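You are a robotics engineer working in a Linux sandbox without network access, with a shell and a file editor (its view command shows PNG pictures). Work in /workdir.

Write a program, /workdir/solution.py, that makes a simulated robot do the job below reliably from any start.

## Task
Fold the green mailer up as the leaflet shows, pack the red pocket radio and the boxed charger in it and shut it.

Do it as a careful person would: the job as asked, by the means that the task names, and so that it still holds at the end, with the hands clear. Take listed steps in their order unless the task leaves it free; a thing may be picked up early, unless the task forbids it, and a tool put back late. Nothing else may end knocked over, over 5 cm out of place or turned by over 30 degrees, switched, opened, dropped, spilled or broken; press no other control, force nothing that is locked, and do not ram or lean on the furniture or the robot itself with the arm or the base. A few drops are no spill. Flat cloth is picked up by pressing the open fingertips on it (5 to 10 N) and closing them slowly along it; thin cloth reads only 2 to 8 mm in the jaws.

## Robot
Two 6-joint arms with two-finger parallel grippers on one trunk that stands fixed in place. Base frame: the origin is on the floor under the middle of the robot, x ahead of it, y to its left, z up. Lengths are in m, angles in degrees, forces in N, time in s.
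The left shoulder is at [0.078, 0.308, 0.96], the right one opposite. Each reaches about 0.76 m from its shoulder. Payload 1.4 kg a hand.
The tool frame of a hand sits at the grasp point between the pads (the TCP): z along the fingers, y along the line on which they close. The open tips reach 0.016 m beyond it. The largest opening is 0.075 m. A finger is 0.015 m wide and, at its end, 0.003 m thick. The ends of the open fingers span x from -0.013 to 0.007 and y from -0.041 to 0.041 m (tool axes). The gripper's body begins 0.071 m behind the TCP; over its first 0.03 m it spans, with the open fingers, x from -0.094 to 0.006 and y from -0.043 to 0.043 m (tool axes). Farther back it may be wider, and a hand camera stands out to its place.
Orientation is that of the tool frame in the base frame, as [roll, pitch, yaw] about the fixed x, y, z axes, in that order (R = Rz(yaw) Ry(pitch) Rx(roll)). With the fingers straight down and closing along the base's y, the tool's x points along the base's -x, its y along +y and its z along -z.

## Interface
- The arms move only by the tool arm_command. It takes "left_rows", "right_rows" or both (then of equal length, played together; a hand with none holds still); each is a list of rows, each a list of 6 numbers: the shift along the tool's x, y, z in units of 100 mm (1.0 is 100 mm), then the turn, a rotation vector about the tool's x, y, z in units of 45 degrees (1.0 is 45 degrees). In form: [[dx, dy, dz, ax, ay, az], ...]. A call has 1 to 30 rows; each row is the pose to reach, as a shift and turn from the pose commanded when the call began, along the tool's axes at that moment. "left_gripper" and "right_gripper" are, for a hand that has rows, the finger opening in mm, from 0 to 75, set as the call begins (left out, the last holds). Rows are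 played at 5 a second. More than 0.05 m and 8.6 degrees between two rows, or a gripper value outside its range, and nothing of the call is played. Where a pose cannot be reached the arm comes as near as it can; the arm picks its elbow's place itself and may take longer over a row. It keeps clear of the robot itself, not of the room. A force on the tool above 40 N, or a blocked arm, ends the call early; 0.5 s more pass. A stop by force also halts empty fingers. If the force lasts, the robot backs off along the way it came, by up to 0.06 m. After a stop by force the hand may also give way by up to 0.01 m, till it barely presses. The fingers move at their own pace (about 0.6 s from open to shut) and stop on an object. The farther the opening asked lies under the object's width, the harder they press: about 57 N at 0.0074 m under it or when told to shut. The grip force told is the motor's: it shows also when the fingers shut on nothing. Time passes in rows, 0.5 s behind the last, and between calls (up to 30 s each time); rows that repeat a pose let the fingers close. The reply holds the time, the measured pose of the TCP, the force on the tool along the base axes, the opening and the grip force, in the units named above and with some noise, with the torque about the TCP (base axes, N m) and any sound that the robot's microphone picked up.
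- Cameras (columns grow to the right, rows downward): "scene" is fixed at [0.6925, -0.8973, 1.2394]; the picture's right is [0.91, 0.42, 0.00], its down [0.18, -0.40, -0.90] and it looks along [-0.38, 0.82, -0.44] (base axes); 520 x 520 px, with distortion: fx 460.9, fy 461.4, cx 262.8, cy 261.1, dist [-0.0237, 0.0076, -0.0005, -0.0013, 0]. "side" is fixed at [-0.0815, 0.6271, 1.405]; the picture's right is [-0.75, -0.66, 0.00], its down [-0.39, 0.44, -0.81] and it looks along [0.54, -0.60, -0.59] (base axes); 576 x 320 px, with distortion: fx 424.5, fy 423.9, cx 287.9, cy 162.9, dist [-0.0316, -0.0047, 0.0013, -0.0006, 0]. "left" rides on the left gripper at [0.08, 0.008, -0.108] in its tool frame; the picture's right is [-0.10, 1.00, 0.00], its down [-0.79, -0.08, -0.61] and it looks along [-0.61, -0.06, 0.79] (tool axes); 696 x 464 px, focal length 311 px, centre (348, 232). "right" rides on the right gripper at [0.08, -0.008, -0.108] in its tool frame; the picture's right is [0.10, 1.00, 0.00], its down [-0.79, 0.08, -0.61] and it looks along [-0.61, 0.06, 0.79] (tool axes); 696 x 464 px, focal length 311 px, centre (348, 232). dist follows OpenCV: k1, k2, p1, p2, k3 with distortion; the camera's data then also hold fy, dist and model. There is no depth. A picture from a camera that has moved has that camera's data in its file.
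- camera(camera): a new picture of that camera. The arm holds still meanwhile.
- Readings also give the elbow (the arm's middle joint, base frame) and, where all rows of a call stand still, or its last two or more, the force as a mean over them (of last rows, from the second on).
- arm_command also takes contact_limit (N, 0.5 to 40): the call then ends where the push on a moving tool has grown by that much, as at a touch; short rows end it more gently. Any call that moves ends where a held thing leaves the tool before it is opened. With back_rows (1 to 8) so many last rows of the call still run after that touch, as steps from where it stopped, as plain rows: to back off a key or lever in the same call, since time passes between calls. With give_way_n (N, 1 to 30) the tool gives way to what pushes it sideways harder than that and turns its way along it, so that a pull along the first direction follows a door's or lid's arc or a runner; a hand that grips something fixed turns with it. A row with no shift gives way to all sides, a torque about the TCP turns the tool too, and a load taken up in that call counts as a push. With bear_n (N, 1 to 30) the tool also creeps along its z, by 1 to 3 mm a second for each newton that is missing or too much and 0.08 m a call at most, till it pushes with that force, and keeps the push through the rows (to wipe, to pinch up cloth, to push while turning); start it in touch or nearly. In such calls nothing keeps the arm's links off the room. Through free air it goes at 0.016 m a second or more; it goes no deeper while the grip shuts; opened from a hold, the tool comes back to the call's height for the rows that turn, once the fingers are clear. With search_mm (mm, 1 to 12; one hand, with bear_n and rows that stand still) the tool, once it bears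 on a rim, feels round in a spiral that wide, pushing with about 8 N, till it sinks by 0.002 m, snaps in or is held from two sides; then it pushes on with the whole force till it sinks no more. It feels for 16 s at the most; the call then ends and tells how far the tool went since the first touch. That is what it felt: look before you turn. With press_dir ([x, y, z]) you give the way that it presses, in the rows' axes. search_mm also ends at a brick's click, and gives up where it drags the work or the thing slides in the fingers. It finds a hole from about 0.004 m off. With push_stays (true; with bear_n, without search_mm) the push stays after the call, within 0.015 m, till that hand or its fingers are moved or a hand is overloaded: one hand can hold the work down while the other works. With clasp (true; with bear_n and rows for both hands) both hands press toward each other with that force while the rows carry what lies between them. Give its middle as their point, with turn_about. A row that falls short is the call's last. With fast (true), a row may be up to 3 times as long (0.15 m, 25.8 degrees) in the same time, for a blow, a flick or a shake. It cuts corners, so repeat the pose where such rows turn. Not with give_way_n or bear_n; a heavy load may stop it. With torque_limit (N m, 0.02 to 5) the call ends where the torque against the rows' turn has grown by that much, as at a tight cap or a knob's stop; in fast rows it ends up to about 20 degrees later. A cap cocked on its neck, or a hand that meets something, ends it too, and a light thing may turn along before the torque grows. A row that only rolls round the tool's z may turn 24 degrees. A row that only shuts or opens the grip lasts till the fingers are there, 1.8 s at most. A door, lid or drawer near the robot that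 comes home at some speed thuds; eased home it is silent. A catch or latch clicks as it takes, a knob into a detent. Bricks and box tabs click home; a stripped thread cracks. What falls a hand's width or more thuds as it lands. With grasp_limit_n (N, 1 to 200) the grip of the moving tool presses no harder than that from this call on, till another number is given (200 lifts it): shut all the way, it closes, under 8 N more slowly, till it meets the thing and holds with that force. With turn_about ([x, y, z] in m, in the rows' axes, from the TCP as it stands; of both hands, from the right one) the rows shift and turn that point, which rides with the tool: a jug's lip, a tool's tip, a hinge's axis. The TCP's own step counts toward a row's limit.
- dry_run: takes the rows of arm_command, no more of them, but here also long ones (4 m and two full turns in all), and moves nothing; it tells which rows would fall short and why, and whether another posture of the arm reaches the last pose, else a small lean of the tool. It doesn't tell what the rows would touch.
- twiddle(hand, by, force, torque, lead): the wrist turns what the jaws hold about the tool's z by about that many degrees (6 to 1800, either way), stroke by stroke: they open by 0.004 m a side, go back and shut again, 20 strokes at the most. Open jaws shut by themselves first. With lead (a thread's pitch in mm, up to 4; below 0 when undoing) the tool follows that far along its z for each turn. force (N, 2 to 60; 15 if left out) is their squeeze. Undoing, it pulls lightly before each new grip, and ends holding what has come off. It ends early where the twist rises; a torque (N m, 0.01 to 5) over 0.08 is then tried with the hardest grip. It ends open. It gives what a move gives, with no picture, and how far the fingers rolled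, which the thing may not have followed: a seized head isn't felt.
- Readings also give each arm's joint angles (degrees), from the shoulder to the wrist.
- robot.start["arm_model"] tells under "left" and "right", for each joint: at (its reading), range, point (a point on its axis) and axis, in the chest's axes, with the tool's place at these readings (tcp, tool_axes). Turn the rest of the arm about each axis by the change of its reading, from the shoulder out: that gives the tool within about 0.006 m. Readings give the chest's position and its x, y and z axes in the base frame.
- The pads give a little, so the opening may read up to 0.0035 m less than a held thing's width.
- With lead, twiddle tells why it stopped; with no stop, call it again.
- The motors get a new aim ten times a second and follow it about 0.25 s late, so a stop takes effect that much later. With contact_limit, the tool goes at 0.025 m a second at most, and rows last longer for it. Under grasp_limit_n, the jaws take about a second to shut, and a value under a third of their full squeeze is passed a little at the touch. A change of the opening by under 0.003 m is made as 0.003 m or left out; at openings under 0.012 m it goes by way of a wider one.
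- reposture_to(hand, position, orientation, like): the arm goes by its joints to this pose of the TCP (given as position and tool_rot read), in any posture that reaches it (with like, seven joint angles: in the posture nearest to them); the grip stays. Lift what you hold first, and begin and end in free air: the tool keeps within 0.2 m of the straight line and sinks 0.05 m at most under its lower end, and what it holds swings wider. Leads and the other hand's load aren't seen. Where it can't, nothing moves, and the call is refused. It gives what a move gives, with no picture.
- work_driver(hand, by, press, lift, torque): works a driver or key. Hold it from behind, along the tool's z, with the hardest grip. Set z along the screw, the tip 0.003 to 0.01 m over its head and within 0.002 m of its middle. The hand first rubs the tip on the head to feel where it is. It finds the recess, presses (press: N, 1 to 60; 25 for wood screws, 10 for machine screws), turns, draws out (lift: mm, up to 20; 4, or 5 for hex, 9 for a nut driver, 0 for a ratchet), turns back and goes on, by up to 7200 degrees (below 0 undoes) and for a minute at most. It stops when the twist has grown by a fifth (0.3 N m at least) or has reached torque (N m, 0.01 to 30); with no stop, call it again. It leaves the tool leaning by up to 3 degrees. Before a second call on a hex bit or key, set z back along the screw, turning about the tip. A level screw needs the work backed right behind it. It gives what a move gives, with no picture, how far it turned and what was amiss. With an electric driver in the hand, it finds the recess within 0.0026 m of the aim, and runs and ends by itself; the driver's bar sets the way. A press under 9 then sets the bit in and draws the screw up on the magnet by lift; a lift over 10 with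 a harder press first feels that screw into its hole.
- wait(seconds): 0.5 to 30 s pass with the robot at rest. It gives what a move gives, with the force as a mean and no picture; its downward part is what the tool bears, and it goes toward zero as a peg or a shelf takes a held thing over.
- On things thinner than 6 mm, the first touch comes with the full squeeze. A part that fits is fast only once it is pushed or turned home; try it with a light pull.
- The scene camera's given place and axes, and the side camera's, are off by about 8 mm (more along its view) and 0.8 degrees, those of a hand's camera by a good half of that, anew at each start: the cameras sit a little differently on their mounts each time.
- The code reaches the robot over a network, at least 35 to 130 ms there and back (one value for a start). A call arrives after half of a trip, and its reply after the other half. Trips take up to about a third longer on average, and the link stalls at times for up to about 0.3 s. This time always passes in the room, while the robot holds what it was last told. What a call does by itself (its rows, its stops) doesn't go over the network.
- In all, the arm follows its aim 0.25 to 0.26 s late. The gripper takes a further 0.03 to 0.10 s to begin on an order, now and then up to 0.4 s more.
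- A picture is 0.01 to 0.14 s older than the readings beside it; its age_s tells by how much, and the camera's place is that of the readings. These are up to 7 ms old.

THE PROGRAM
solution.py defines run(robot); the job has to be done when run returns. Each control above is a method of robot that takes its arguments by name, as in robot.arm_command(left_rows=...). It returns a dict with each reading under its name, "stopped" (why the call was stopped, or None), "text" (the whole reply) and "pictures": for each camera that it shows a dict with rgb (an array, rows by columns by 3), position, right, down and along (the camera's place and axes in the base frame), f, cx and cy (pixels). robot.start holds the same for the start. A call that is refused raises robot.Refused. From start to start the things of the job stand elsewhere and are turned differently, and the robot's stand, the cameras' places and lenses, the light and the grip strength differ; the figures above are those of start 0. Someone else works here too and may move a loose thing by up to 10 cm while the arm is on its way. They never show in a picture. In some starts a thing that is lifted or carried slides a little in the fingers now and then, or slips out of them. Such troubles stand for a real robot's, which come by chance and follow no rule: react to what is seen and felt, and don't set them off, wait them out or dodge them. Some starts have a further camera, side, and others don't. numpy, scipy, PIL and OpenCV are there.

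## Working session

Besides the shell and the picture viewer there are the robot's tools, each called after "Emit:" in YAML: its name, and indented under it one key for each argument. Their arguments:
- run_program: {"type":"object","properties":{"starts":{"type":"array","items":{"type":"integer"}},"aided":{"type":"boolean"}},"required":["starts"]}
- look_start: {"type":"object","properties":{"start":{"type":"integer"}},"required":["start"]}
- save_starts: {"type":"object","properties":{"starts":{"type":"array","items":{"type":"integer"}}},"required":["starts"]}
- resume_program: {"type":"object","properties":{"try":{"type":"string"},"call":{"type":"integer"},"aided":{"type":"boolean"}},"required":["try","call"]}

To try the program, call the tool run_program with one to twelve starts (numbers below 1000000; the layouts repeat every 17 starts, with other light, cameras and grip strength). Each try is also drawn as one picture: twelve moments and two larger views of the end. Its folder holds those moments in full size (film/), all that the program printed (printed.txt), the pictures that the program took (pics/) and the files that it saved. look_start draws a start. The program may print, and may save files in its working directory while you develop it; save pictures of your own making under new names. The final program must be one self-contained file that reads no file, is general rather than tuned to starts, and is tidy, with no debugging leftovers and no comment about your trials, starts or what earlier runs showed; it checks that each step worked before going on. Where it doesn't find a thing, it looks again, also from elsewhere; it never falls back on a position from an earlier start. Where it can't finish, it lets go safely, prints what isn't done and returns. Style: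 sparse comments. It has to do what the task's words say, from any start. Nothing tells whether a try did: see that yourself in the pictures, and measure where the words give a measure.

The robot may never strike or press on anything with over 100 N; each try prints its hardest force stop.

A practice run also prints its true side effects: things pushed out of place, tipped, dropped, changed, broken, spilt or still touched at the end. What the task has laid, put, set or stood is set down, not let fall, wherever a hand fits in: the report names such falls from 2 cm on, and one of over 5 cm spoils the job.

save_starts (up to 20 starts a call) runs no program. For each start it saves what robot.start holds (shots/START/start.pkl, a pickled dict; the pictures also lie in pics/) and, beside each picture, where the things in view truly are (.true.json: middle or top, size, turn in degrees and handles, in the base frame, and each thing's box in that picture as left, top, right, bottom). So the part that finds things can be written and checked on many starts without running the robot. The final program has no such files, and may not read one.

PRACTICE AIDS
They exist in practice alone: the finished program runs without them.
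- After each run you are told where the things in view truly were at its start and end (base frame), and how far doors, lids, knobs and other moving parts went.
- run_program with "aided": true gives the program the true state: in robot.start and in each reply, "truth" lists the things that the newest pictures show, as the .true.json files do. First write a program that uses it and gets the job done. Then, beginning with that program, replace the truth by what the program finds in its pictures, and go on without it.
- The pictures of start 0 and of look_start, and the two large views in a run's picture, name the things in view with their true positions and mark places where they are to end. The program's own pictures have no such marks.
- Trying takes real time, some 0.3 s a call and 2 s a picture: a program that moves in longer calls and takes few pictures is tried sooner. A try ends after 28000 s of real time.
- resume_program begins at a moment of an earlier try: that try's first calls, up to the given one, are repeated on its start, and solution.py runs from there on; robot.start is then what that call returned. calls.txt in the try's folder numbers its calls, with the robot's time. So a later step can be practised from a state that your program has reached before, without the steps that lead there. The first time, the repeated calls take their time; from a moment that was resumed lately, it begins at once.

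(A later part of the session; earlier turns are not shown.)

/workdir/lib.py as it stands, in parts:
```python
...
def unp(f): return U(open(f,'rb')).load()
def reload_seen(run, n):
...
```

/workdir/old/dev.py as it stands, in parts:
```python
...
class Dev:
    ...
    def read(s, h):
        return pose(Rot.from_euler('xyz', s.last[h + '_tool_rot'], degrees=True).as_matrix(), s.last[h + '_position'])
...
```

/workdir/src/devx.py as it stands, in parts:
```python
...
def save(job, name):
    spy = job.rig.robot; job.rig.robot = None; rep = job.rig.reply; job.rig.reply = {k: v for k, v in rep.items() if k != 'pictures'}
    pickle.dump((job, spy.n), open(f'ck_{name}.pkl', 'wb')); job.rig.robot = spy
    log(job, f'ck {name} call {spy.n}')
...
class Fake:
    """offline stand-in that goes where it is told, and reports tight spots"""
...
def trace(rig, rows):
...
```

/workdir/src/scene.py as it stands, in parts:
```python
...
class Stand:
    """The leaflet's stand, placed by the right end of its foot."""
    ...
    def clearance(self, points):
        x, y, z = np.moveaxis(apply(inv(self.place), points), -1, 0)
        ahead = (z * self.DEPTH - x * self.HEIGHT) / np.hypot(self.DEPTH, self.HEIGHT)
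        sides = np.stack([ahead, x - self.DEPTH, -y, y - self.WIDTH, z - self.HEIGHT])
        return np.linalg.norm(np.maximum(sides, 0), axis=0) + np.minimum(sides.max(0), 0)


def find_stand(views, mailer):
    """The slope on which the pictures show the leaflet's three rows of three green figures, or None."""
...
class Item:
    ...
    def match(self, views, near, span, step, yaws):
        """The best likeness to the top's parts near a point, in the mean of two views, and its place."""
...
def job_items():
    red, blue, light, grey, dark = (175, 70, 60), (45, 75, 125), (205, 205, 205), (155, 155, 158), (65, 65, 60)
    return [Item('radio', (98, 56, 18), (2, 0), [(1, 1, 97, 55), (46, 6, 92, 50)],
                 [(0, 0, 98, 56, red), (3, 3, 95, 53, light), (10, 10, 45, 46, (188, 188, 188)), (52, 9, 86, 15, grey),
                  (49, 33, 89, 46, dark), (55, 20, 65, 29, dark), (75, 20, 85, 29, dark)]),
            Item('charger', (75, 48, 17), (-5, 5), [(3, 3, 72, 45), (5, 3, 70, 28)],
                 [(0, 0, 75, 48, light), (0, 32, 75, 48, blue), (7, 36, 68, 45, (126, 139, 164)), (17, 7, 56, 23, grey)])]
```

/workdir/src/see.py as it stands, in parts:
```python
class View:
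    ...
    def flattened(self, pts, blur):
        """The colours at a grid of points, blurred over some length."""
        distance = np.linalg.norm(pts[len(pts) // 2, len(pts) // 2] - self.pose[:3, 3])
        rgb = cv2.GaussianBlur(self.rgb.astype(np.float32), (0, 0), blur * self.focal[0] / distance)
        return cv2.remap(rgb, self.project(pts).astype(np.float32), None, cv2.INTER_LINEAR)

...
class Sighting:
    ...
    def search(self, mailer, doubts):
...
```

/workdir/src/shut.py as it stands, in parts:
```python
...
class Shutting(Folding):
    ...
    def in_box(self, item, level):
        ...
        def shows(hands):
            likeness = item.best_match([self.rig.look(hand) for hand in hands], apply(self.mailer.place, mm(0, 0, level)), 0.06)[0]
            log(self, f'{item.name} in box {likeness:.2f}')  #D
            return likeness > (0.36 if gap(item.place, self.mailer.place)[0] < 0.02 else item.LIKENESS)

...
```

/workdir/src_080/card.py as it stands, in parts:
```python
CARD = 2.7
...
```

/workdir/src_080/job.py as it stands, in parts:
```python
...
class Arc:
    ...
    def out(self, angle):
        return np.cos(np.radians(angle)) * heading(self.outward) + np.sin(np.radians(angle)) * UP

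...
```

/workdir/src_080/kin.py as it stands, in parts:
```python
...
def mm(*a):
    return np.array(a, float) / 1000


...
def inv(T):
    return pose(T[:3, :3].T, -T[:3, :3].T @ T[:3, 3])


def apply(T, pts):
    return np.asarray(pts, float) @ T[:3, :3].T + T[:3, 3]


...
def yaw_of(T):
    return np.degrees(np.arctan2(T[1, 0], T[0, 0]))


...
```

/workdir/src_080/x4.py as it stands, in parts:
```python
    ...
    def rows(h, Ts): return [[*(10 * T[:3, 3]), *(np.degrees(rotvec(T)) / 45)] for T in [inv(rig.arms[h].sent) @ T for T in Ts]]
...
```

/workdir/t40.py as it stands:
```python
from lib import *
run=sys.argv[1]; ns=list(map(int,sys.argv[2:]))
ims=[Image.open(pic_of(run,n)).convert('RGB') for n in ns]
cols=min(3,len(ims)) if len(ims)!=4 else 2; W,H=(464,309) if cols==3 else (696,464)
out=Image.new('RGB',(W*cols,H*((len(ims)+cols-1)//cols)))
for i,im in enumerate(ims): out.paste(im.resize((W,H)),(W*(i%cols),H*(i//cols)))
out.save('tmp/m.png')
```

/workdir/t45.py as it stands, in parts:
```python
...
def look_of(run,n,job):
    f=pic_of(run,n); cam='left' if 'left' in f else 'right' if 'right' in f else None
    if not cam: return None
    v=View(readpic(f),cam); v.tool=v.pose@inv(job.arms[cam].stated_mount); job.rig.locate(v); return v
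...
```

```bash
cd /workdir && cat > t50.py <<'E'
from t45 import *
it=job_items()[1]; rows=[]
for run,k in (('080_start39',480),('080_start36',502)):
    views,before,after,*_=reload_seen(run,k); job=unp(f'runs/{run}/ck_7.pkl')[0]; views=[look_of(run,k-3,job)]+views
    near=apply(before.place,mm(0,0,CARD+18+17)); r=[]
    x,y=np.meshgrid(np.arange(-80,80.1,.5),np.arange(-60,60.1,.5)); pts=apply(before.place,np.stack([x/1000,y/1000,0*x+0.0377],-1))
    for v in views:
        r.append(v.flattened(pts,0.0003).clip(0,255).astype(np.uint8))
        for d in (0,180):
            s,T=it.match([v],near,0.05,0.001,yaw_of(before.place)+d+np.arange(-4,5,2)); print(run,d,round(float(s),2),(1000*(inv(before.place)@T)[:2,3]).round(),end=' | ')
        print()
    rows.append(np.hstack(r))
Image.fromarray(np.vstack(rows)).save('tmp/m.png')
E
python3 t50.py
```

```text
080_start39 0 0.68 [13. 29.] | 080_start39 180 0.69 [12. 12.] | 
080_start39 0 0.72 [15. 30.] | 080_start39 180 0.68 [13. 12.] | 
080_start39 0 0.73 [13. 27.] | 080_start39 180 0.79 [12.  9.] | 
080_start36 0 0.59 [10.  8.] | 080_start36 180 0.53 [ 8. -9.] | 
080_start36 0 0.68 [9. 8.] | 080_start36 180 0.64 [  7. -10.] | 
080_start36 0 0.78 [10.  8.] | 080_start36 180 0.69 [ 9. -9.] | 
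```

View /workdir/tmp/m.png

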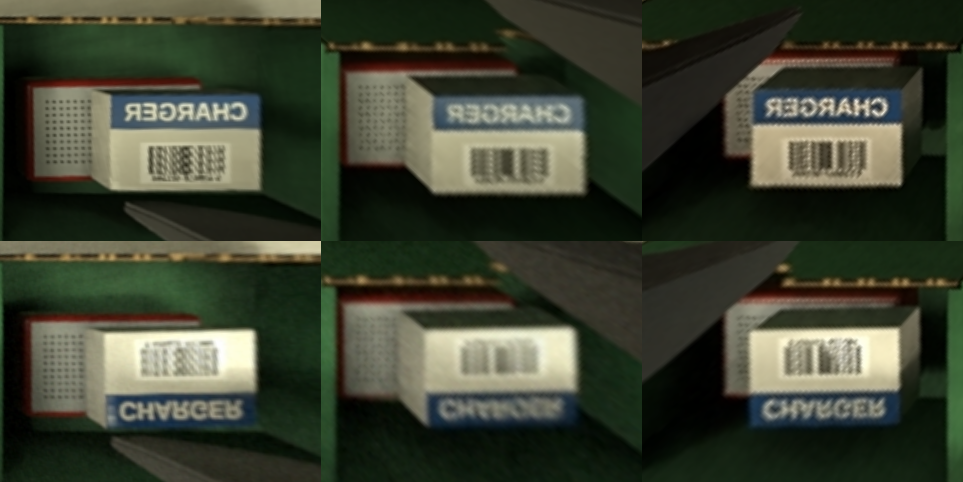

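```bash
cd /workdir && sed -i 's/likeness > (0.36 if/likeness > (0.58 if/' src/shut.py; for s in 36 42 48; do echo == $s; sed -n '/wings and the tuck/,$p' runs/080_start$s/log.txt | grep -v " ck " | cut -c1-130 | sed 's/box \[/[/'; done; grep -E "^#(53[2-9]|5[45][0-9]|56[0-3]) " runs/080_start39/trace.txt | cut -c1-230
```

```text
== 36
#502 --- the wings and the tuck t1559
#505 SEEN [362. -32.] -90 moved [-1. -0.] 0 mis 0.094>0.094 err [7.0, 2.0, 1] l=8/-1 t=-5/-1
#528 SEEN [360. -33.] -90 moved [-2. -1.] 1 mis 0.114>0.105 err [7.0, 2.0, 0] l=8/-0 t=-3/0 lw=95/93
#553 SEEN [359. -31.] -89 moved [-1.  2.] 1 mis 0.149>0.123 err [7.0, 3.0, 1] l=2/1 t=40/39 rw=96/92
#553 --- shutting the lid t1780
#561 w 0 90 k0.90 give39 err[ 0. -1. -2.] lid 8 tuck 80 [354. -35.] r[-45. 151.]
#564 w 0 99 k0.87 give34 err[-1.  3.  4.] lid 7 tuck 83 [354. -35.] r[-45. 151.]
#567 w 0 108 k0.94 give29 err[-1.  7.  8.] lid 4 tuck 92 [354. -35.] r[-45. 151.]
#570 w 0 114 k1.08 give25 err[-1.  7.  8.] lid 3 tuck 102 [354. -35.] r[-45. 151.]
#573 w 0 114 k1.20 give25 err[-1.  6.  5.] lid 4 tuck 106 [354. -35.] r[-45. 151.]
#577 w 5 114 k1.27 give21 err[-2.  8.  5.] lid 7 tuck 110 [353. -34.] r[ 52. 113.]
#580 w 17 114 k1.30 give14 err[-3. 10.  5.] lid 17 tuck 119 [351. -34.] r[ 40. 111.]
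#583 w 29 114 k1.16 give10 err[-5.  6. -0.] lid 32 tuck 123 [351. -34.] r[ 30. 101.]
#586 w 39 115 k0.83 give10 err[-2.  4. -1.] lid 40 tuck 123 [351. -34.] r[27. 95.]
#589 w 47 116 k0.70 give12 err[-2.  3.  1.] lid 45 tuck 121 [351. -34.] r[25. 93.]
#592 w 54 116 k0.70 give15 err[-1.  3.  2.] lid 52 tuck 121 [351. -34.] r[21. 89.]
#595 w 60 115 k0.70 give17 err[-1.  4.  2.] lid 58 tuck 122 [351. -34.] r[19. 85.]
#598 w 66 111 k0.70 give18 err[-3.  2. -1.] lid 61 tuck 116 [351. -34.] r[17. 82.]
#601 w 73 106 k0.70 give18 err[-5.  1. -4.] lid 68 tuck 110 [351. -34.] r[15. 77.]
#607 w pressed to 58.5 lid 92 tuck 88 [351. -34.] r[ 8. 61.]
#613 SEEN [358. -33.] -90 moved [-1. -1.] -2 mis 0.020>0.014 err [7.0, 1.0, 1] l=95/-99 t=85/-99
== 42
#524 --- the wings and the tuck t1667
#527 SEEN [371. -30.] -91 moved [-0. -1.] -0 mis 0.093>0.089 err [6.0, 3.0, 0] l=11/-1 t=-9/-1
#550 SEEN [370. -31.] -92 moved [-1. -1.] -1 mis 0.096>0.090 err [5.0, 2.0, 0] l=8/-0 t=-3/0 lw=85/89
#575 SEEN [368. -29.] -91 moved [-2.  3.] 0 mis 0.119>0.088 err [5.0, 2.0, 1] l=3/1 t=38/38 rw=95/91
#575 --- shutting the lid t1877
#583 w 0 90 k0.90 give41 err[-1. -0. -4.] lid 6 tuck 86 [363. -32.] r[-40. 149.]
#586 w 0 99 k0.83 give35 err[-2.  2.  1.] lid 5 tuck 88 [363. -32.] r[-40. 149.]
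#589 w 0 108 k0.85 give29 err[-2.  4.  3.] lid 4 tuck 98 [363. -32.] r[-40. 149.]
#592 w 0 114 k0.90 give25 err[-2.  5.  4.] lid 3 tuck 105 [363. -32.] r[-40. 149.]
#595 w 0 114 k0.93 give25 err[-2.  5.  2.] lid 3 tuck 108 [363. -32.] r[-40. 149.]
#599 w 5 114 k0.93 give21 err[-2.  8.  4.] lid 5 tuck 108 [363. -32.] r[ 54. 113.]
#602 w 17 114 k0.94 give13 err[-2. 10.  6.] lid 14 tuck 110 [363. -32.] r[ 44. 111.]
#605 w 29 114 k0.85 give9 err[-3. 10.  7.] lid 25 tuck 114 [363. -32.] r[ 37. 102.]
#608 w 39 115 k0.70 give10 err[-3.  9.  6.] lid 36 tuck 118 [363. -32.] r[32. 96.]
#611 w 47 116 k0.70 give12 err[-0.  5.  2.] lid 45 tuck 118 [363. -32.] r[27. 92.]
#614 w 54 116 k0.70 give15 err[-0.  3.  1.] lid 55 tuck 118 [363. -32.] r[22. 86.]
#617 w 60 115 k0.70 give17 err[-1.  3.  1.] lid 61 tuck 117 [363. -32.] r[20. 83.]
#620 w 66 111 k0.70 give18 err[-2.  1. -2.] lid 64 tuck 110 [363. -32.] r[19. 80.]
#623 w 73 106 k0.70 give19 err[-2.  1. -1.] lid 71 tuck 103 [363. -32.] r[17. 76.]
#629 w pressed to 56.9 lid 91 tuck 88 [363. -32.] r[10. 62.]
#635 SEEN [368. -30.] -92 moved [-0. -1.] -0 mis 0.016>0.015 err [5.0, 2.0, 0] l=96/-99 t=90/-99
== 48
#480 --- the wings and the tuck t1583
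#483 SEEN [367. -31.] -90 moved [ 0. -1.] -0 mis 0.068>0.066 err [4.0, -3.0, 1] l=7/-1 t=-6/-1
#506 SEEN [364. -32.] -89 moved [-3. -1.] 1 mis 0.094>0.065 err [4.0, -3.0, 1] l=4/-1 t=-5/1 lw=96/92
#531 SEEN [362. -32.] -87 moved [-2.  1.] 2 mis 0.100>0.086 err [3.0, -2.0, 1] l=-1/1 t=40/39 rw=95/92
#531 --- shutting the lid t1807
#539 w 0 90 k0.90 give39 err[ 0.  1. -0.] lid 7 tuck 80 [359. -30.] r[-54. 150.]
#542 w 0 99 k0.90 give34 err[-1.  4.  4.] lid 7 tuck 83 [359. -30.] r[-54. 150.]
#545 w 0 108 k0.97 give29 err[-1.  6.  7.] lid 5 tuck 93 [359. -30.] r[-53. 150.]
#548 w 0 114 k1.10 give25 err[-1.  6.  8.] lid 5 tuck 101 [359. -30.] r[-53. 150.]
#551 w 0 114 k1.23 give25 err[-1.  6.  6.] lid 5 tuck 105 [359. -30.] r[-53. 150.]
#555 w 5 114 k1.33 give21 err[-1.  8.  5.] lid 8 tuck 111 [359. -30.] r[ 50. 113.]
#558 w 17 114 k1.33 give14 err[-2.  9.  5.] lid 19 tuck 117 [357. -30.] r[ 37. 110.]
#561 w 29 114 k1.23 give10 err[-3.  6.  1.] lid 34 tuck 121 [357. -30.] r[ 27. 100.]
#564 w 39 115 k0.94 give11 err[-2.  4.  0.] lid 42 tuck 121 [357. -30.] r[23. 96.]
#567 w 47 116 k0.70 give13 err[ 0.  3. -1.] lid 47 tuck 119 [357. -30.] r[21. 92.]
#570 w 54 116 k0.70 give15 err[0. 3. 1.] lid 53 tuck 120 [357. -30.] r[18. 89.]
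#573 w 60 115 k0.70 give17 err[0. 5. 3.] lid 58 tuck 120 [357. -30.] r[16. 85.]
#576 w 66 111 k0.70 give18 err[-3.  4.  0.] lid 61 tuck 117 [357. -30.] r[15. 83.]
#579 w 73 106 k0.70 give18 err[-4.  2. -3.] lid 69 tuck 108 [358. -30.] r[13. 77.]
#585 w pressed to 58.4 lid 92 tuck 88 [358. -30.] r[ 8. 61.]
#591 SEEN [360. -31.] -90 moved [-1.  0.] -2 mis 0.021>0.014 err [2.0, -1.0, 0] l=97/-99 t=84/-99
#532 retire<shut<attempt l n6 tip[320, 260, 890] dq[-0.1, 0.4, -0.3, 0.2, -0.1, -0.1] F[-3, -1, 0] w75 | r n6 tip[323, -322, 890] dq[-0.1, 0.4, -0.3, -0.3, 0.2, -0.4] F[-1, 1, 0] w75
#533 shut<attempt<repeat l n21 tip[401, -22, 942] dq[-0.2, -0.2, 0.6, 0.1, -0.2, 0.1] F[0, 1, 1] w0
#534 sweep<shut<attempt l n5 tip[394, -22, 933] dq[-0.1, -0.5, 0.3, -3.0, 0.5, 0.0] F[-3, 4, 4] w0
#535 sweep<shut<attempt l n4 tip[386, -25, 921] dq[-0.0, -0.9, 0.1, -3.4, 0.6, -0.6] F[0, 2, 3] w0
#536 sweep<shut<attempt l n4 tip[383, -28, 907] dq[0.1, -0.6, -0.4, -4.7, 0.7, -0.2] F[-1, 0, 4] w0
#537 push_tuck<shut<attempt l n4 tip[374, -28, 903] dq[-0.2, -1.3, -0.8, -5.0, 0.0, -0.6] F[0, 1, 4] w0
#540 push_tuck<shut<attempt l n2 tip[376, -27, 902] dq[-0.1, -1.5, -0.5, -5.3, 0.3, -0.7] F[-1, 0, 5] w0
#543 push_tuck<shut<attempt l n2 tip[380, -27, 901] dq[-0.2, -1.7, -0.4, -6.2, 0.2, -1.2] F[-1, 1, 6] w0
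#546 push_tuck<shut<attempt l n2 tip[382, -27, 896] dq[0.2, -1.5, -0.7, -6.4, 0.5, -1.3] F[-2, 1, 6] w0
#549 push_tuck<shut<attempt l n2 tip[382, -27, 894] dq[0.2, -1.5, -0.9, -6.8, 0.3, -1.3] F[-1, -1, 4] w0
#552 shut<attempt<repeat r n15 tip[433, -43, 853] dq[-0.1, 0.2, -0.3, 0.4, -0.0, -0.2] F[-3, -1, 0] w0
#553 push_tuck<shut<attempt l n5 tip[376, -26, 889] dq[0.5, -1.5, -0.9, -4.8, -0.5, -0.9] F[-3, 3, 4] w0 | r n5 tip[417, -44, 852] dq[-0.6, -0.3, -0.0, -2.7, 0.9, 0.1] F[1, -1, 0] w0
#556 push_tuck<shut<attempt l n6 tip[364, -23, 880] dq[0.5, -1.2, -0.6, -3.1, 0.1, -0.6] F[-3, 2, 3] w0 | r n6 tip[395, -43, 844] dq[-0.9, -0.9, -0.7, -4.1, 0.6, 0.4] F[6, 0, 1] w0
#559 push_tuck<shut<attempt l n4 tip[360, -23, 876] dq[-0.1, -1.3, -0.6, -2.4, 0.6, -0.6] F[-2, 2, 5] w0 | r n4 tip[376, -52, 816] dq[-1.0, -0.4, -0.3, -3.2, 2.0, 0.2] F[0, -2, 1] w0
#562 push_tuck<shut<attempt l n3 tip[351, -26, 860] dq[-0.2, -0.6, -0.3, -1.6, 1.1, -0.3] F[-2, 2, 2] w0 | r n3 tip[376, -53, 808] dq[-0.8, -0.1, 0.1, -2.1, 1.3, 0.3] F[-2, -1, 1] w0
```

```bash
cd /workdir && cat src/card.py | head -60; python3 t40.py 080_start39 538 551 554 555 557 558
```

```text
CARD = 2.7


def mirrored(half):
    return half + [(-x, y) for x, y in half[::-1]]


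def panel_table():
    """The flat blank in mm (x right, y toward the lid): parent, point and axis of the crease, outline.

    The base and the back wall each rise from the table about the crease that they share.
    """
    panels = {
        'base': (None, (0, 51.4), (-1, 0), mirrored([(93.2, -51.4), (93.2, 51.4)])),
        'front': ('base', (0, -51.4), (-1, 0), mirrored([(5, -100), (9, -104), (10.5, -109.4), (90, -109.4), (90, -51.4)])),
        'back': (None, (0, 51.4), (1, 0), mirrored([(90, 51.4), (90, 109.3)])),
        'lid': ('back', (0, 109.3), (1, 0), mirrored([(82, 109.3), (82, 201.5), (83, 209.3)])),
        'tuck': ('lid', (0, 209.3), (1, 0), mirrored([(78, 209.3), (78, 238), (76, 249), (70, 256.5), (62, 260.3)]))}
    ear = [(90, 54.3), (133, 54.3), (137.3, 58.5), (137.3, 91.5), (112, 106), (90, 107)]
    wing = [(82, 111.5), (90, 113), (100, 117), (108, 123), (118, 134.5), (131.5, 152), (131.5, 185), (82, 201.5)]
    for side, s in (('right', 1), ('left', -1)):
        for name, parent, crease, outline in (
                ('front ear', 'front', 90, [(x, -y) for x, y in ear]), ('back ear', 'back', 90, ear),
                ('outer', 'base', 93.2, [(93.2, -52.5), (151.3, -52.5), (151.3, 52.5), (93.2, 52.5)]),
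                ('top', side + ' outer', 151.3, [(151.3, -48.7), (158.1, -48.7), (158.1, 48.7), (151.3, 48.7)]),
                ('inner', side + ' top', 158.1, [(158.1, -48.5), (214, -45.8), (214, 45.8), (158.1, 48.5)]),
                ('wing', 'lid', 82, wing)):
            panels[f'{side} {name}'] = (parent, (s * crease, 0), (0, -s), [(s * x, y) for x, y in outline])
    return panels


PANELS = panel_table()


def outline_of(name):
    """Anticlockwise corners in metres."""
    pts = np.array(PANELS[name][3], float) / 1000
    return pts if cv2.contourArea(pts.astype(np.float32), True) > 0 else pts[::-1]


def rim_of(name):
    """Points along a panel's edges, with their outward normals."""
    pts, normals, corners = [], [], outline_of(name)
    for a, b in zip(corners, np.roll(corners, -1, 0)):
        length = np.linalg.norm(b - a)
        if length > 0.008:
            t = (b - a) / length
            for s in np.linspace(0.003, length - 0.003, max(2, int(length / 0.004))):
                pts.append([*(a + s * t), 0])
                normals.append([t[1], -t[0], 0])
    return np.reshape(pts, (-1, 3)), np.reshape(normals, (-1, 3))


CORNERS = {name: np.c_[outline_of(name), np.zeros(len(PANELS[name][3]))] for name in PANELS}
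RIMS = {name: rim_of(name) for name in PANELS}


class Mailer:
```

View /workdir/tmp/m.png

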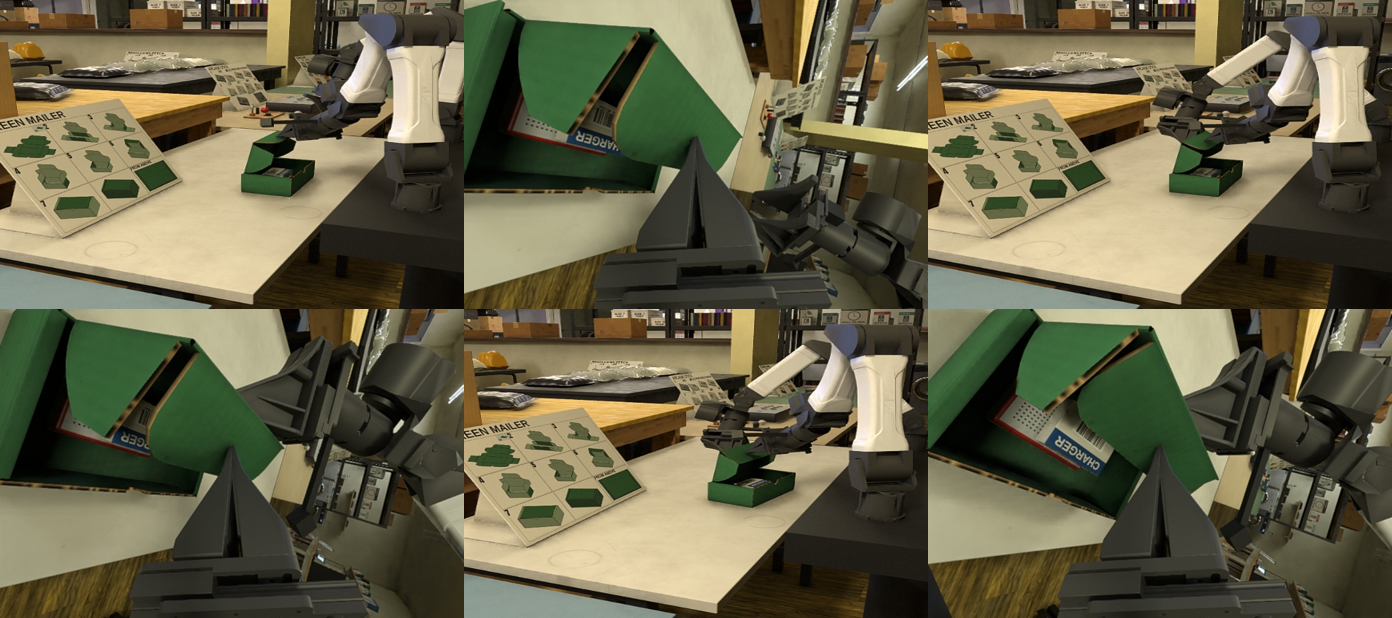

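```bash
cd /workdir && cat t30.py; cat reh2.py | head -50; sed -n 95,146p src/kin.py
```

```text
# t30.py RUN c,y ... : tight spots of the later stages with the box at (c, y)
exec(open('/workdir/lib.py').read())
import io,contextlib,ast
DRY=1
src=open('/workdir/src/devx.py').read(); src=src[src.index('class Fake'):src.index('def offline')].replace("- .13) * 1000, 20)","- .13) * 1000, 36)").replace("leaflet_gap(P), 25)","leaflet_gap(P), 30)")
exec(src)
def log(*a,**k): pass
tab=stage=log
_push,_true,TAB=Arm.pushing,Arm.true,{}
key=lambda T: tuple((T[:3,3]*1e5).round())
def pushing(s,T,f,p=TIP):
    A=_push(s,T,f,p); TAB[key(s.reading_for(A))]=T; return A
Arm.pushing=pushing
Arm.true=lambda s,read=None: TAB[key(s.wanted)] if read is None and key(s.wanted) in TAB else _true(s,s.wanted if read is None else read)
Job.clamp=lambda s,h,f: s.rig.move({}, {h: 2})
Job.lift_edge=lambda s,h,arc,reach,R,st: s.rig.move({h: [s.at(R,*(arc.point(0,reach+10)+z*UP),pad(46, np.sign(R[:, 1] @ arc.out(0)))) for z in (40,0)]},{h:46})
leaflet_gap=lambda P: 1000*job.stand.clearance(P).min()
for spec in sys.argv[2:]:
    job,n=unp(f'runs/{sys.argv[1]}/ck_4.pkl'); v=list(map(float,spec.split(',')))+[-90]
    if os.environ.get('LAY'): job.stand.place=pickle.load(open(f'tmp/lay{os.environ["LAY"]}.pkl','rb'))[1]
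    job.rig.robot=Fake(job); job.home=on_table(*v[:3]); job.mailer=job.mailer.changed({'back':78},place=job.home)
    print('==',spec)
    job.mailer=job.mailer.changed({'back':78}); print([round(1000*float(job.stand.clearance(apply(job.home,mm(*p))))) for p in ((-255,128,35),(-155,100,9),(-131,125,130))])
    steps=[('carry',lambda: job.carry([job.home])),('view',lambda: job.travel({h: job.flank_view(h,0) for h in HANDS})),('L',lambda: job.retire(*HANDS)),('pinR',lambda: job.pin_base('right')),('Lback',lambda: job.ear('left','back')),('Lfront',lambda: job.ear('left','front')),('sb',lambda: job.stand_by('right')),
      ('L',lambda: job.retire(*HANDS)),('pinL',lambda: job.pin_base('left')),('Rback',lambda: job.ear('right','back')),('Rfront',lambda: job.ear('right','front')),
      ('upF',lambda: job.press_up('right','front')),('upB',lambda: job.press_up('right','back')),('sb',lambda: job.stand_by('left')),('L',lambda: job.retire(*HANDS)),
      ('Lside',lambda: job.side('left')),('hold',lambda: job.hold_walls('right')),('Lroll',lambda: job.roll('left')),('Lseat',lambda: job.seat('left')),('L',lambda: job.retire(*HANDS)),
      ('Rside',lambda: job.side('right')),('Rlock',lambda: job.lock('right'))]
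    if os.environ.get('LATE'): steps=[('Lwing',lambda: job.fold_wing('left')),('Rwing',lambda: job.fold_wing('right')),('shut',job.shut)]; job.mailer=job.mailer.changed({'back':90,'front':90})
    if os.environ.get('N'): steps=steps[:int(os.environ['N'])]
    out=[]
    for name,f in steps:
        b=io.StringIO(); worst={}
        try:
            with contextlib.redirect_stdout(b): f()
        except Trouble as e: worst['FAIL']=0
        for l in b.getvalue().splitlines():
            if '{' in l:
                for k,x in eval(l[l.index('{'):],{'np':np}).items():
                    if k!='where' and ':' not in k: worst[k]=min(x,worst.get(k,1e9))
        if worst: out.append(name+' '+' '.join(f'{k}{x}' for k,x in worst.items()))
    print(' | '.join(out))
# offline rehearsal of the whole program with a fake robot, on stored layouts
from reh import *
from lib import unp
import lib
cv2.setNumThreads(1)
def log(job,text,loud=False):
    if text.split()[0].isupper(): print('   ',text)
import reh
reh.report=reh.report_item=reh.stage=reh.tab=lambda *a,**k: None; reh.log=log
def build(s):
    f=f'tmp/lay{s}.pkl'
    if not os.path.exists(f):
        j=unp(f'runs/065_start{s}/ck_seen.pkl')[0]; V=j.views+j.cal.views; tb=lib.Table(V,j.mailer); st=lib.find_stand(V,j.mailer)
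        pickle.dump((tb.__dict__,st.place,j.mailer.place,[(j.truth[n]['centre'][:2],j.truth[n]['yaw']) for n in ('red pocket radio','boxed charger')]),open(f,'wb'))
    tb,st,P,its=pickle.load(open(f,'rb'))
    job=fresh(); job.mailer=Mailer(P); job.table=Table.__new__(Table); job.table.__dict__=tb; job.stand.place=st
    for it,(c,y) in zip(job.items,its): it.place=on_table(*c,y)
    return job
Item.find=lambda s,*a: True
reh.best_match=lambda *a: (0.9,None)
Shutting.holds=lambda s,h,i: True
reh.leaflet_gap=lambda P: 1000*JOB.stand.clearance(P).min() if 'JOB' in globals() else 99
if __name__=='__main__':
  for s in map(int,sys.argv[2:]):
    JOB=job=build(s); job.choose_places(); t0=time.time()
    print('START',s,'A',job.first[:2,3]*1000,'W',job.turning[1].round(2),'stand',job.stand.place[:2,3]*1000)
    pk=job.pick_up
    def pick(it):
        r=pk(it); print('  pick',it.name,r,it.place[:2,3]*1000,round(yaw_of(it.place))); return r
    job.pick_up=pick; dr=job.drag
    def drag(tr,*a):
        print('  drag',{h[0]:(apply(p[0],TIP)[:2]*1000).round().tolist()+(apply(p[-1],TIP)[:2]*1000).round().tolist() for h,p in tr.items()},round(yaw_of(job.mailer.place))); dr(tr,*a)
    job.drag=drag
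    try:
        job.clear_table(); print('  parked',[(it.place[:2,3]*1000,round(yaw_of(it.place))) for it in job.items],round(time.time()-t0))
        job.place_blank(); job.travel(PARKED,75); print('  placed',round(time.time()-t0),job.rig.robot.n)
        if sys.argv[1]=='all':
            R=job.roll
            def roll(h): R(h); job.rig.clicks+=1
            job.roll=roll
            for name,do in stages(job)[3:]: print(' ',name,job.rig.robot.n); do()
    except Trouble as e: print('TROUBLE',e)


def joint_lines(hand):
    s = SIDE[hand]
    y, z = 0.3 * s, 0.96
    return [(vec(0.06, y, z), vec(0, 0, -s)), (vec(0.08, y, z), vec(0, 1, 0)),
            (vec(0.08, y, z + 0.264), vec(0, 1, 0)), (vec(0.325, y, z + 0.324), vec(0, 1, 0)),
            (vec(0.399, y, z + 0.324), vec(0, 0, s)), (vec(0.399, y, z + 0.324), vec(-s, 0, 0))]


HOME = vec(0, 0, 90, 0, 90, 0)
TOOL_HOME = np.array([[0.0, 0, 1], [0, 1, 0], [-1, 0, 0]])


def forward(hand, q):
    """Tool pose and the joints' lines for six joint angles."""
    T, lines = np.eye(4), []
    for (p, a), d in zip(joint_lines(hand), np.asarray(q) - HOME):
        lines.append((apply(T, p), T[:3, :3] @ a))
        T = T @ about(p, a, d)
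    return T @ pose(TOOL_HOME, vec(0.5653, 0.3 * SIDE[hand], 1.24)), lines


def inverse(hand, T):
    """Joint angles for a tool pose (elbow up), or None where it is too far."""
    s = SIDE[hand]
    w = apply(T, vec(-0.044, 0, -0.1663)) - vec(0.06, 0.3 * s, 0.96)
    bearing = np.arctan2(w[1], w[0])
    c, n = np.cos(bearing), np.sin(bearing)
    R = np.array([[c, n, 0], [-n, c, 0], [0, 0, 1]]) @ T[:3, :3]
    swing = np.arcsin(np.clip(R[1, 2], -1, 1))
    pitch = np.arctan2(-R[2, 2], R[0, 2])
    r = np.hypot(w[0], w[1]) - 0.02 - 0.074 * np.cos(pitch)
    h = w[2] + 0.074 * np.sin(pitch)
    a, b, d = 0.264, np.hypot(0.245, 0.06), np.hypot(r, h)
    if not abs(a - b) + 0.01 < d < a + b:
        return None
    q2 = np.arctan2(r, h) - np.arccos((a * a + d * d - b * b) / (2 * a * d))
    q3 = np.pi - np.arccos((a * a + b * b - d * d) / (2 * a * b)) + np.arctan2(0.06, 0.245)
    q4 = pitch - q2 - q3 + np.pi / 2
    y5 = vec(-np.sin(swing) * np.cos(pitch), np.cos(swing), np.sin(swing) * np.sin(pitch))
    roll = np.arctan2(R[:, 0] @ y5, R[:, 1] @ y5)
    return np.degrees([-s * bearing, q2, q3, q4, np.pi / 2 + s * swing, -s * roll])


def margin(hand, T):
    """Degrees left to the nearest joint limit; below zero where the pose can't be reached."""
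    q = inverse(hand, T)
    if q is None:
        return -50.0
    stretch = q[2] - 26.0
    return min(np.min(q - JOINT_RANGE[:, 0]), np.min(JOINT_RANGE[:, 1] - q), stretch)
```

```bash
cd /workdir && sed -n 1,94p src/kin.py | grep -n "HULL\|PARKED\|def \|JOINT" ; grep -n "PARKED =\|def viewing" -A4 src/*.py | grep -v "^src/x" | head -24; cat > t51.py <<'E'
# replay the logged commands? no: tips only -> list the left tips nearest to the stand
from lib import *
import re
run=sys.argv[1]; views,m=unp(f'runs/{run}/views.pkl'); S=find_stand(views,m); out=[]
for l in open(f'runs/{run}/trace.txt'):
    k=re.search(r' l n\d+ tip(\[.*?\]) dq(\[.*?\]) F(\[.*?\])',l)
    if k:
        tip=np.array(eval(k[1]))/1000; dq=np.array(eval(k[2])); out.append((round(1000*float(S.clearance(tip))),l.split()[0],l.split()[1],k[1],k[2],k[3]))
for o in sorted(out)[:14]: print(*o)
E
python3 t51.py 080_start48
```

```text
15:JOINT_RANGE = np.array([[-148, 173], [-88, 118], [2, 175], [-88, 88], [2, 178], [-118, 118]], float)
18:def vec(*a):
22:def mm(*a):
26:def unit(v):
30:def turn(axis, deg):
34:def pose(R=None, p=None):
43:def inv(T):
47:def apply(T, pts):
51:def about(point, axis, deg):
56:def nudge(x):
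61:def on_table(x, y, yaw):
65:def heading(deg):
69:def slanted(toward, tilt, camera):
76:def wrap(deg):
80:def yaw_of(T):
84:def rotvec(R):
88:def blend(A, B, s):
93:def gap(A, B):
src/calib.py:8:PARKED = {hand: pose(slanted(0, 10, 180), (0.27, 0.43 * SIDE[hand], 0.93)) for hand in HANDS}
src/calib.py-9-
src/calib.py-10-
src/calib.py:11:def viewing(target, R, distance):
src/calib.py-12-    """Tool pose whose camera has the target just beyond the fingertips."""
src/calib.py-13-    return pose(R, target - R @ (distance * unit((-0.48, 0, 0.87)) + mm(80, 0, -108)))
src/calib.py-14-
src/calib.py-15-
83 #301 crease_top<side<<lambda> [359, 187, 761] [0.1, -0.0, -0.0, -0.4, 0.0, 0.1] [-2, -1, 3]
88 #293 lift_edge<side<<lambda> [364, 168, 744] [0.1, -0.5, -0.9, 1.4, 0.2, 0.2] [-1, 2, 6]
89 #190 ear<with_base_pinned<<lambda> [426, 144, 756] [-0.5, 0.0, -0.6, 0.7, -0.4, -0.4] [-2, 0, 3]
92 #294 lift_edge<side<<lambda> [369, 160, 746] [-0.0, -0.1, -0.7, 0.4, 0.4, 0.2] [0, 1, -1]
93 #334 roll<lock<<lambda> [369, 174, 784] [0.2, -0.0, 0.1, 0.1, -0.0, 0.2] [-2, -1, 1]
95 #295 lift_edge<side<<lambda> [368, 157, 744] [-0.7, 0.2, -0.7, 1.6, 1.7, -0.6] [-1, 4, 1]
95 #296 lift_edge<side<<lambda> [368, 157, 744] [-1.2, 0.2, -0.5, 2.2, 3.0, -1.2] [1, 5, 3]
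95 #297 lift_edge<side<<lambda> [368, 157, 744] [-1.4, 0.3, -0.2, 3.1, 5.4, -1.4] [0, 7, 0]
95 #298 lift_edge<side<<lambda> [368, 157, 744] [-2.0, 0.4, 0.2, 4.1, 7.3, -2.0] [3, 7, -1]
96 #466 stow<bring<<lambda> [342, 211, 783] [-0.1, 0.4, -0.4, -0.0, -0.1, -0.3] [-2, 1, 1]
98 #292 lift_edge<side<<lambda> [368, 167, 784] [0.0, 0.2, -0.6, 0.2, 0.1, 0.0] [-4, 0, 1]
105 #300 lift_edge<side<<lambda> [367, 166, 799] [0.1, 0.4, -0.7, 1.0, 0.1, -0.0] [2, 0, 0]
110 #200 ear<with_base_pinned<<lambda> [390, 150, 825] [-0.2, 0.4, -0.3, -0.2, 0.0, -0.1] [-1, -1, -3]
113 #467 stow<bring<<lambda> [345, 168, 784] [0.0, 0.6, -0.7, 0.4, -0.1, -0.0] [-2, 2, 0]
```

```bash
cd /workdir && python3 - <<'E'
s=open('t30.py').read()
s=s.replace("    job.rig.robot=Fake(job);","    if os.environ.get('ST'): job.stand=Stand(*eval(os.environ['ST']))\n    job.rig.robot=Fake(job);")
open('t30.py','w').write(s)
E
grep -E "SEEN|table" runs/080_start48/log.txt | cut -c1-60 | sed -n 1,14p; ST=0.425,0.235,-13 python3 t30.py 080_start48 0.38,-0.03; LATE=1 ST=0.425,0.235,-13 python3 t30.py 080_start48 0.365,-0.03; grep -n "HULL_POINTS =" -B8 -A3 src/*.py | cut -c1-190
```

```text
#42 table [0.18, 0.74, -0.8, 0.67] stand [0.427, 0.209] -10 
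#56 SEEN [426.  -1.] -152 moved [0. 1.] 0 mis 0.006>0.005 er
#64 SEEN [383. -47.] -154 moved [ 48. -12.] 26 mis 0.838>0.0
#72 SEEN [356. -20.] -164 moved [21. 15.] 16 mis 0.458>0.008
#80 SEEN [346. -31.] -172 moved [11.  4.] 8 mis 0.214>0.006 
#88 SEEN [336. -34.] -178 moved [1. 1.] 2 mis 0.043>0.008 er
#140 SEEN [336. -33.] -178 moved [1. 1.] -0 mis 0.005>0.005 
#155 SEEN [334. -17.] -177 moved [-2. 17.] 1 mis 0.098>0.007
#177 SEEN [335. -15.] -177 moved [0. 1.] 0 mis 0.015>0.007 e
#186 SEEN [384. -30.] -73 moved [3. 0.] -0 mis 0.026>0.008 e
#205 SEEN [385. -29.] -73 moved [1. 1.] 0 mis 0.031>0.027 er
#208 SEEN [385. -28.] -73 moved [-0.  1.] -0 mis 0.009>0.009
#217 SEEN [381. -31.] -90 moved [-0. -1.] -0 mis 0.007>0.006
#236 SEEN [383. -30.] -90 moved [2. 1.] 0 mis 0.041>0.029 er
== 0.38,-0.03
[-9, 95, 113]
Lback lleaflet-33 | Lroll lleaflet27 | Lseat ltable4 | Rside rtable8 | Rlock ltable4
== 0.365,-0.03
[-6, 98, 116]
Lwing lleaflet1 | Rwing lbeam15 | shut lbeam30
src/calib.py-1-
src/calib.py-2-
src/calib.py-3-HAND_HULL = np.array([(x, s * y, z) for s in (1, -1) for x, y, z in (
src/calib.py-4-    (0, 41, 16), (-80, 60, -60), (6, 60, -60), (-94, 60, -100), (6, 60, -100), (105, 30, -95), (105, 30, -140),
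src/calib.py-5-    (-80, 35, -200), (-10, 35, -200))]) / 1000
src/calib.py:6:HULL_POINTS = (HAND_HULL[:, None] + HAND_HULL).reshape(-1, 3) / 2
src/calib.py-7-HULL_PLANES = ConvexHull(HAND_HULL).equations
src/calib.py-8-PARKED = {hand: pose(slanted(0, 10, 180), (0.27, 0.43 * SIDE[hand], 0.93)) for hand in HANDS}
src/calib.py-9-
```

```bash
cd /workdir && for st in 0.425,0.235,-13 0.438,0.092,8 0.484,0.105,0; do echo "#### $st"; LATE=1 ST=$st python3 t30.py 080_start48 0.368,-0.03 0.368,-0.05 0.368,-0.03,-83 0.368,-0.045,-83 | grep -v '^\[' | paste - -; done
```

```text
#### 0.425,0.235,-13
== 0.368,-0.03	Lwing lleaflet0 | Rwing lbeam17 | shut lbeam33
== 0.368,-0.05	Lwing lleaflet1 | Rwing lbeam19 | shut lbeam33
== 0.368,-0.03,-83	Lwing lleaflet14 lbeam35 | Rwing lbeam22 | shut lbeam33
== 0.368,-0.045,-83	Lwing lleaflet18 lbeam35 | Rwing lbeam24 | shut lbeam33
#### 0.438,0.092,8
== 0.368,-0.03	Lwing lleaflet-11 | Rwing lbeam17 | shut lbeam33
== 0.368,-0.05	Lwing lleaflet-9 | Rwing lbeam19 | shut lbeam33
== 0.368,-0.03,-83	Lwing lleaflet9 lbeam35 | Rwing lbeam22 | shut lbeam33
== 0.368,-0.045,-83	Lwing lleaflet11 lbeam35 | Rwing lbeam24 | shut lbeam33
#### 0.484,0.105,0
== 0.368,-0.03	Rwing lbeam17 | shut lbeam33
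== 0.368,-0.05	Rwing lbeam19 | shut lbeam33
== 0.368,-0.03,-83	Lwing lbeam35 | Rwing lbeam22 | shut lbeam33
== 0.368,-0.045,-83	Lwing lbeam35 | Rwing lbeam24 | shut lbeam33
```

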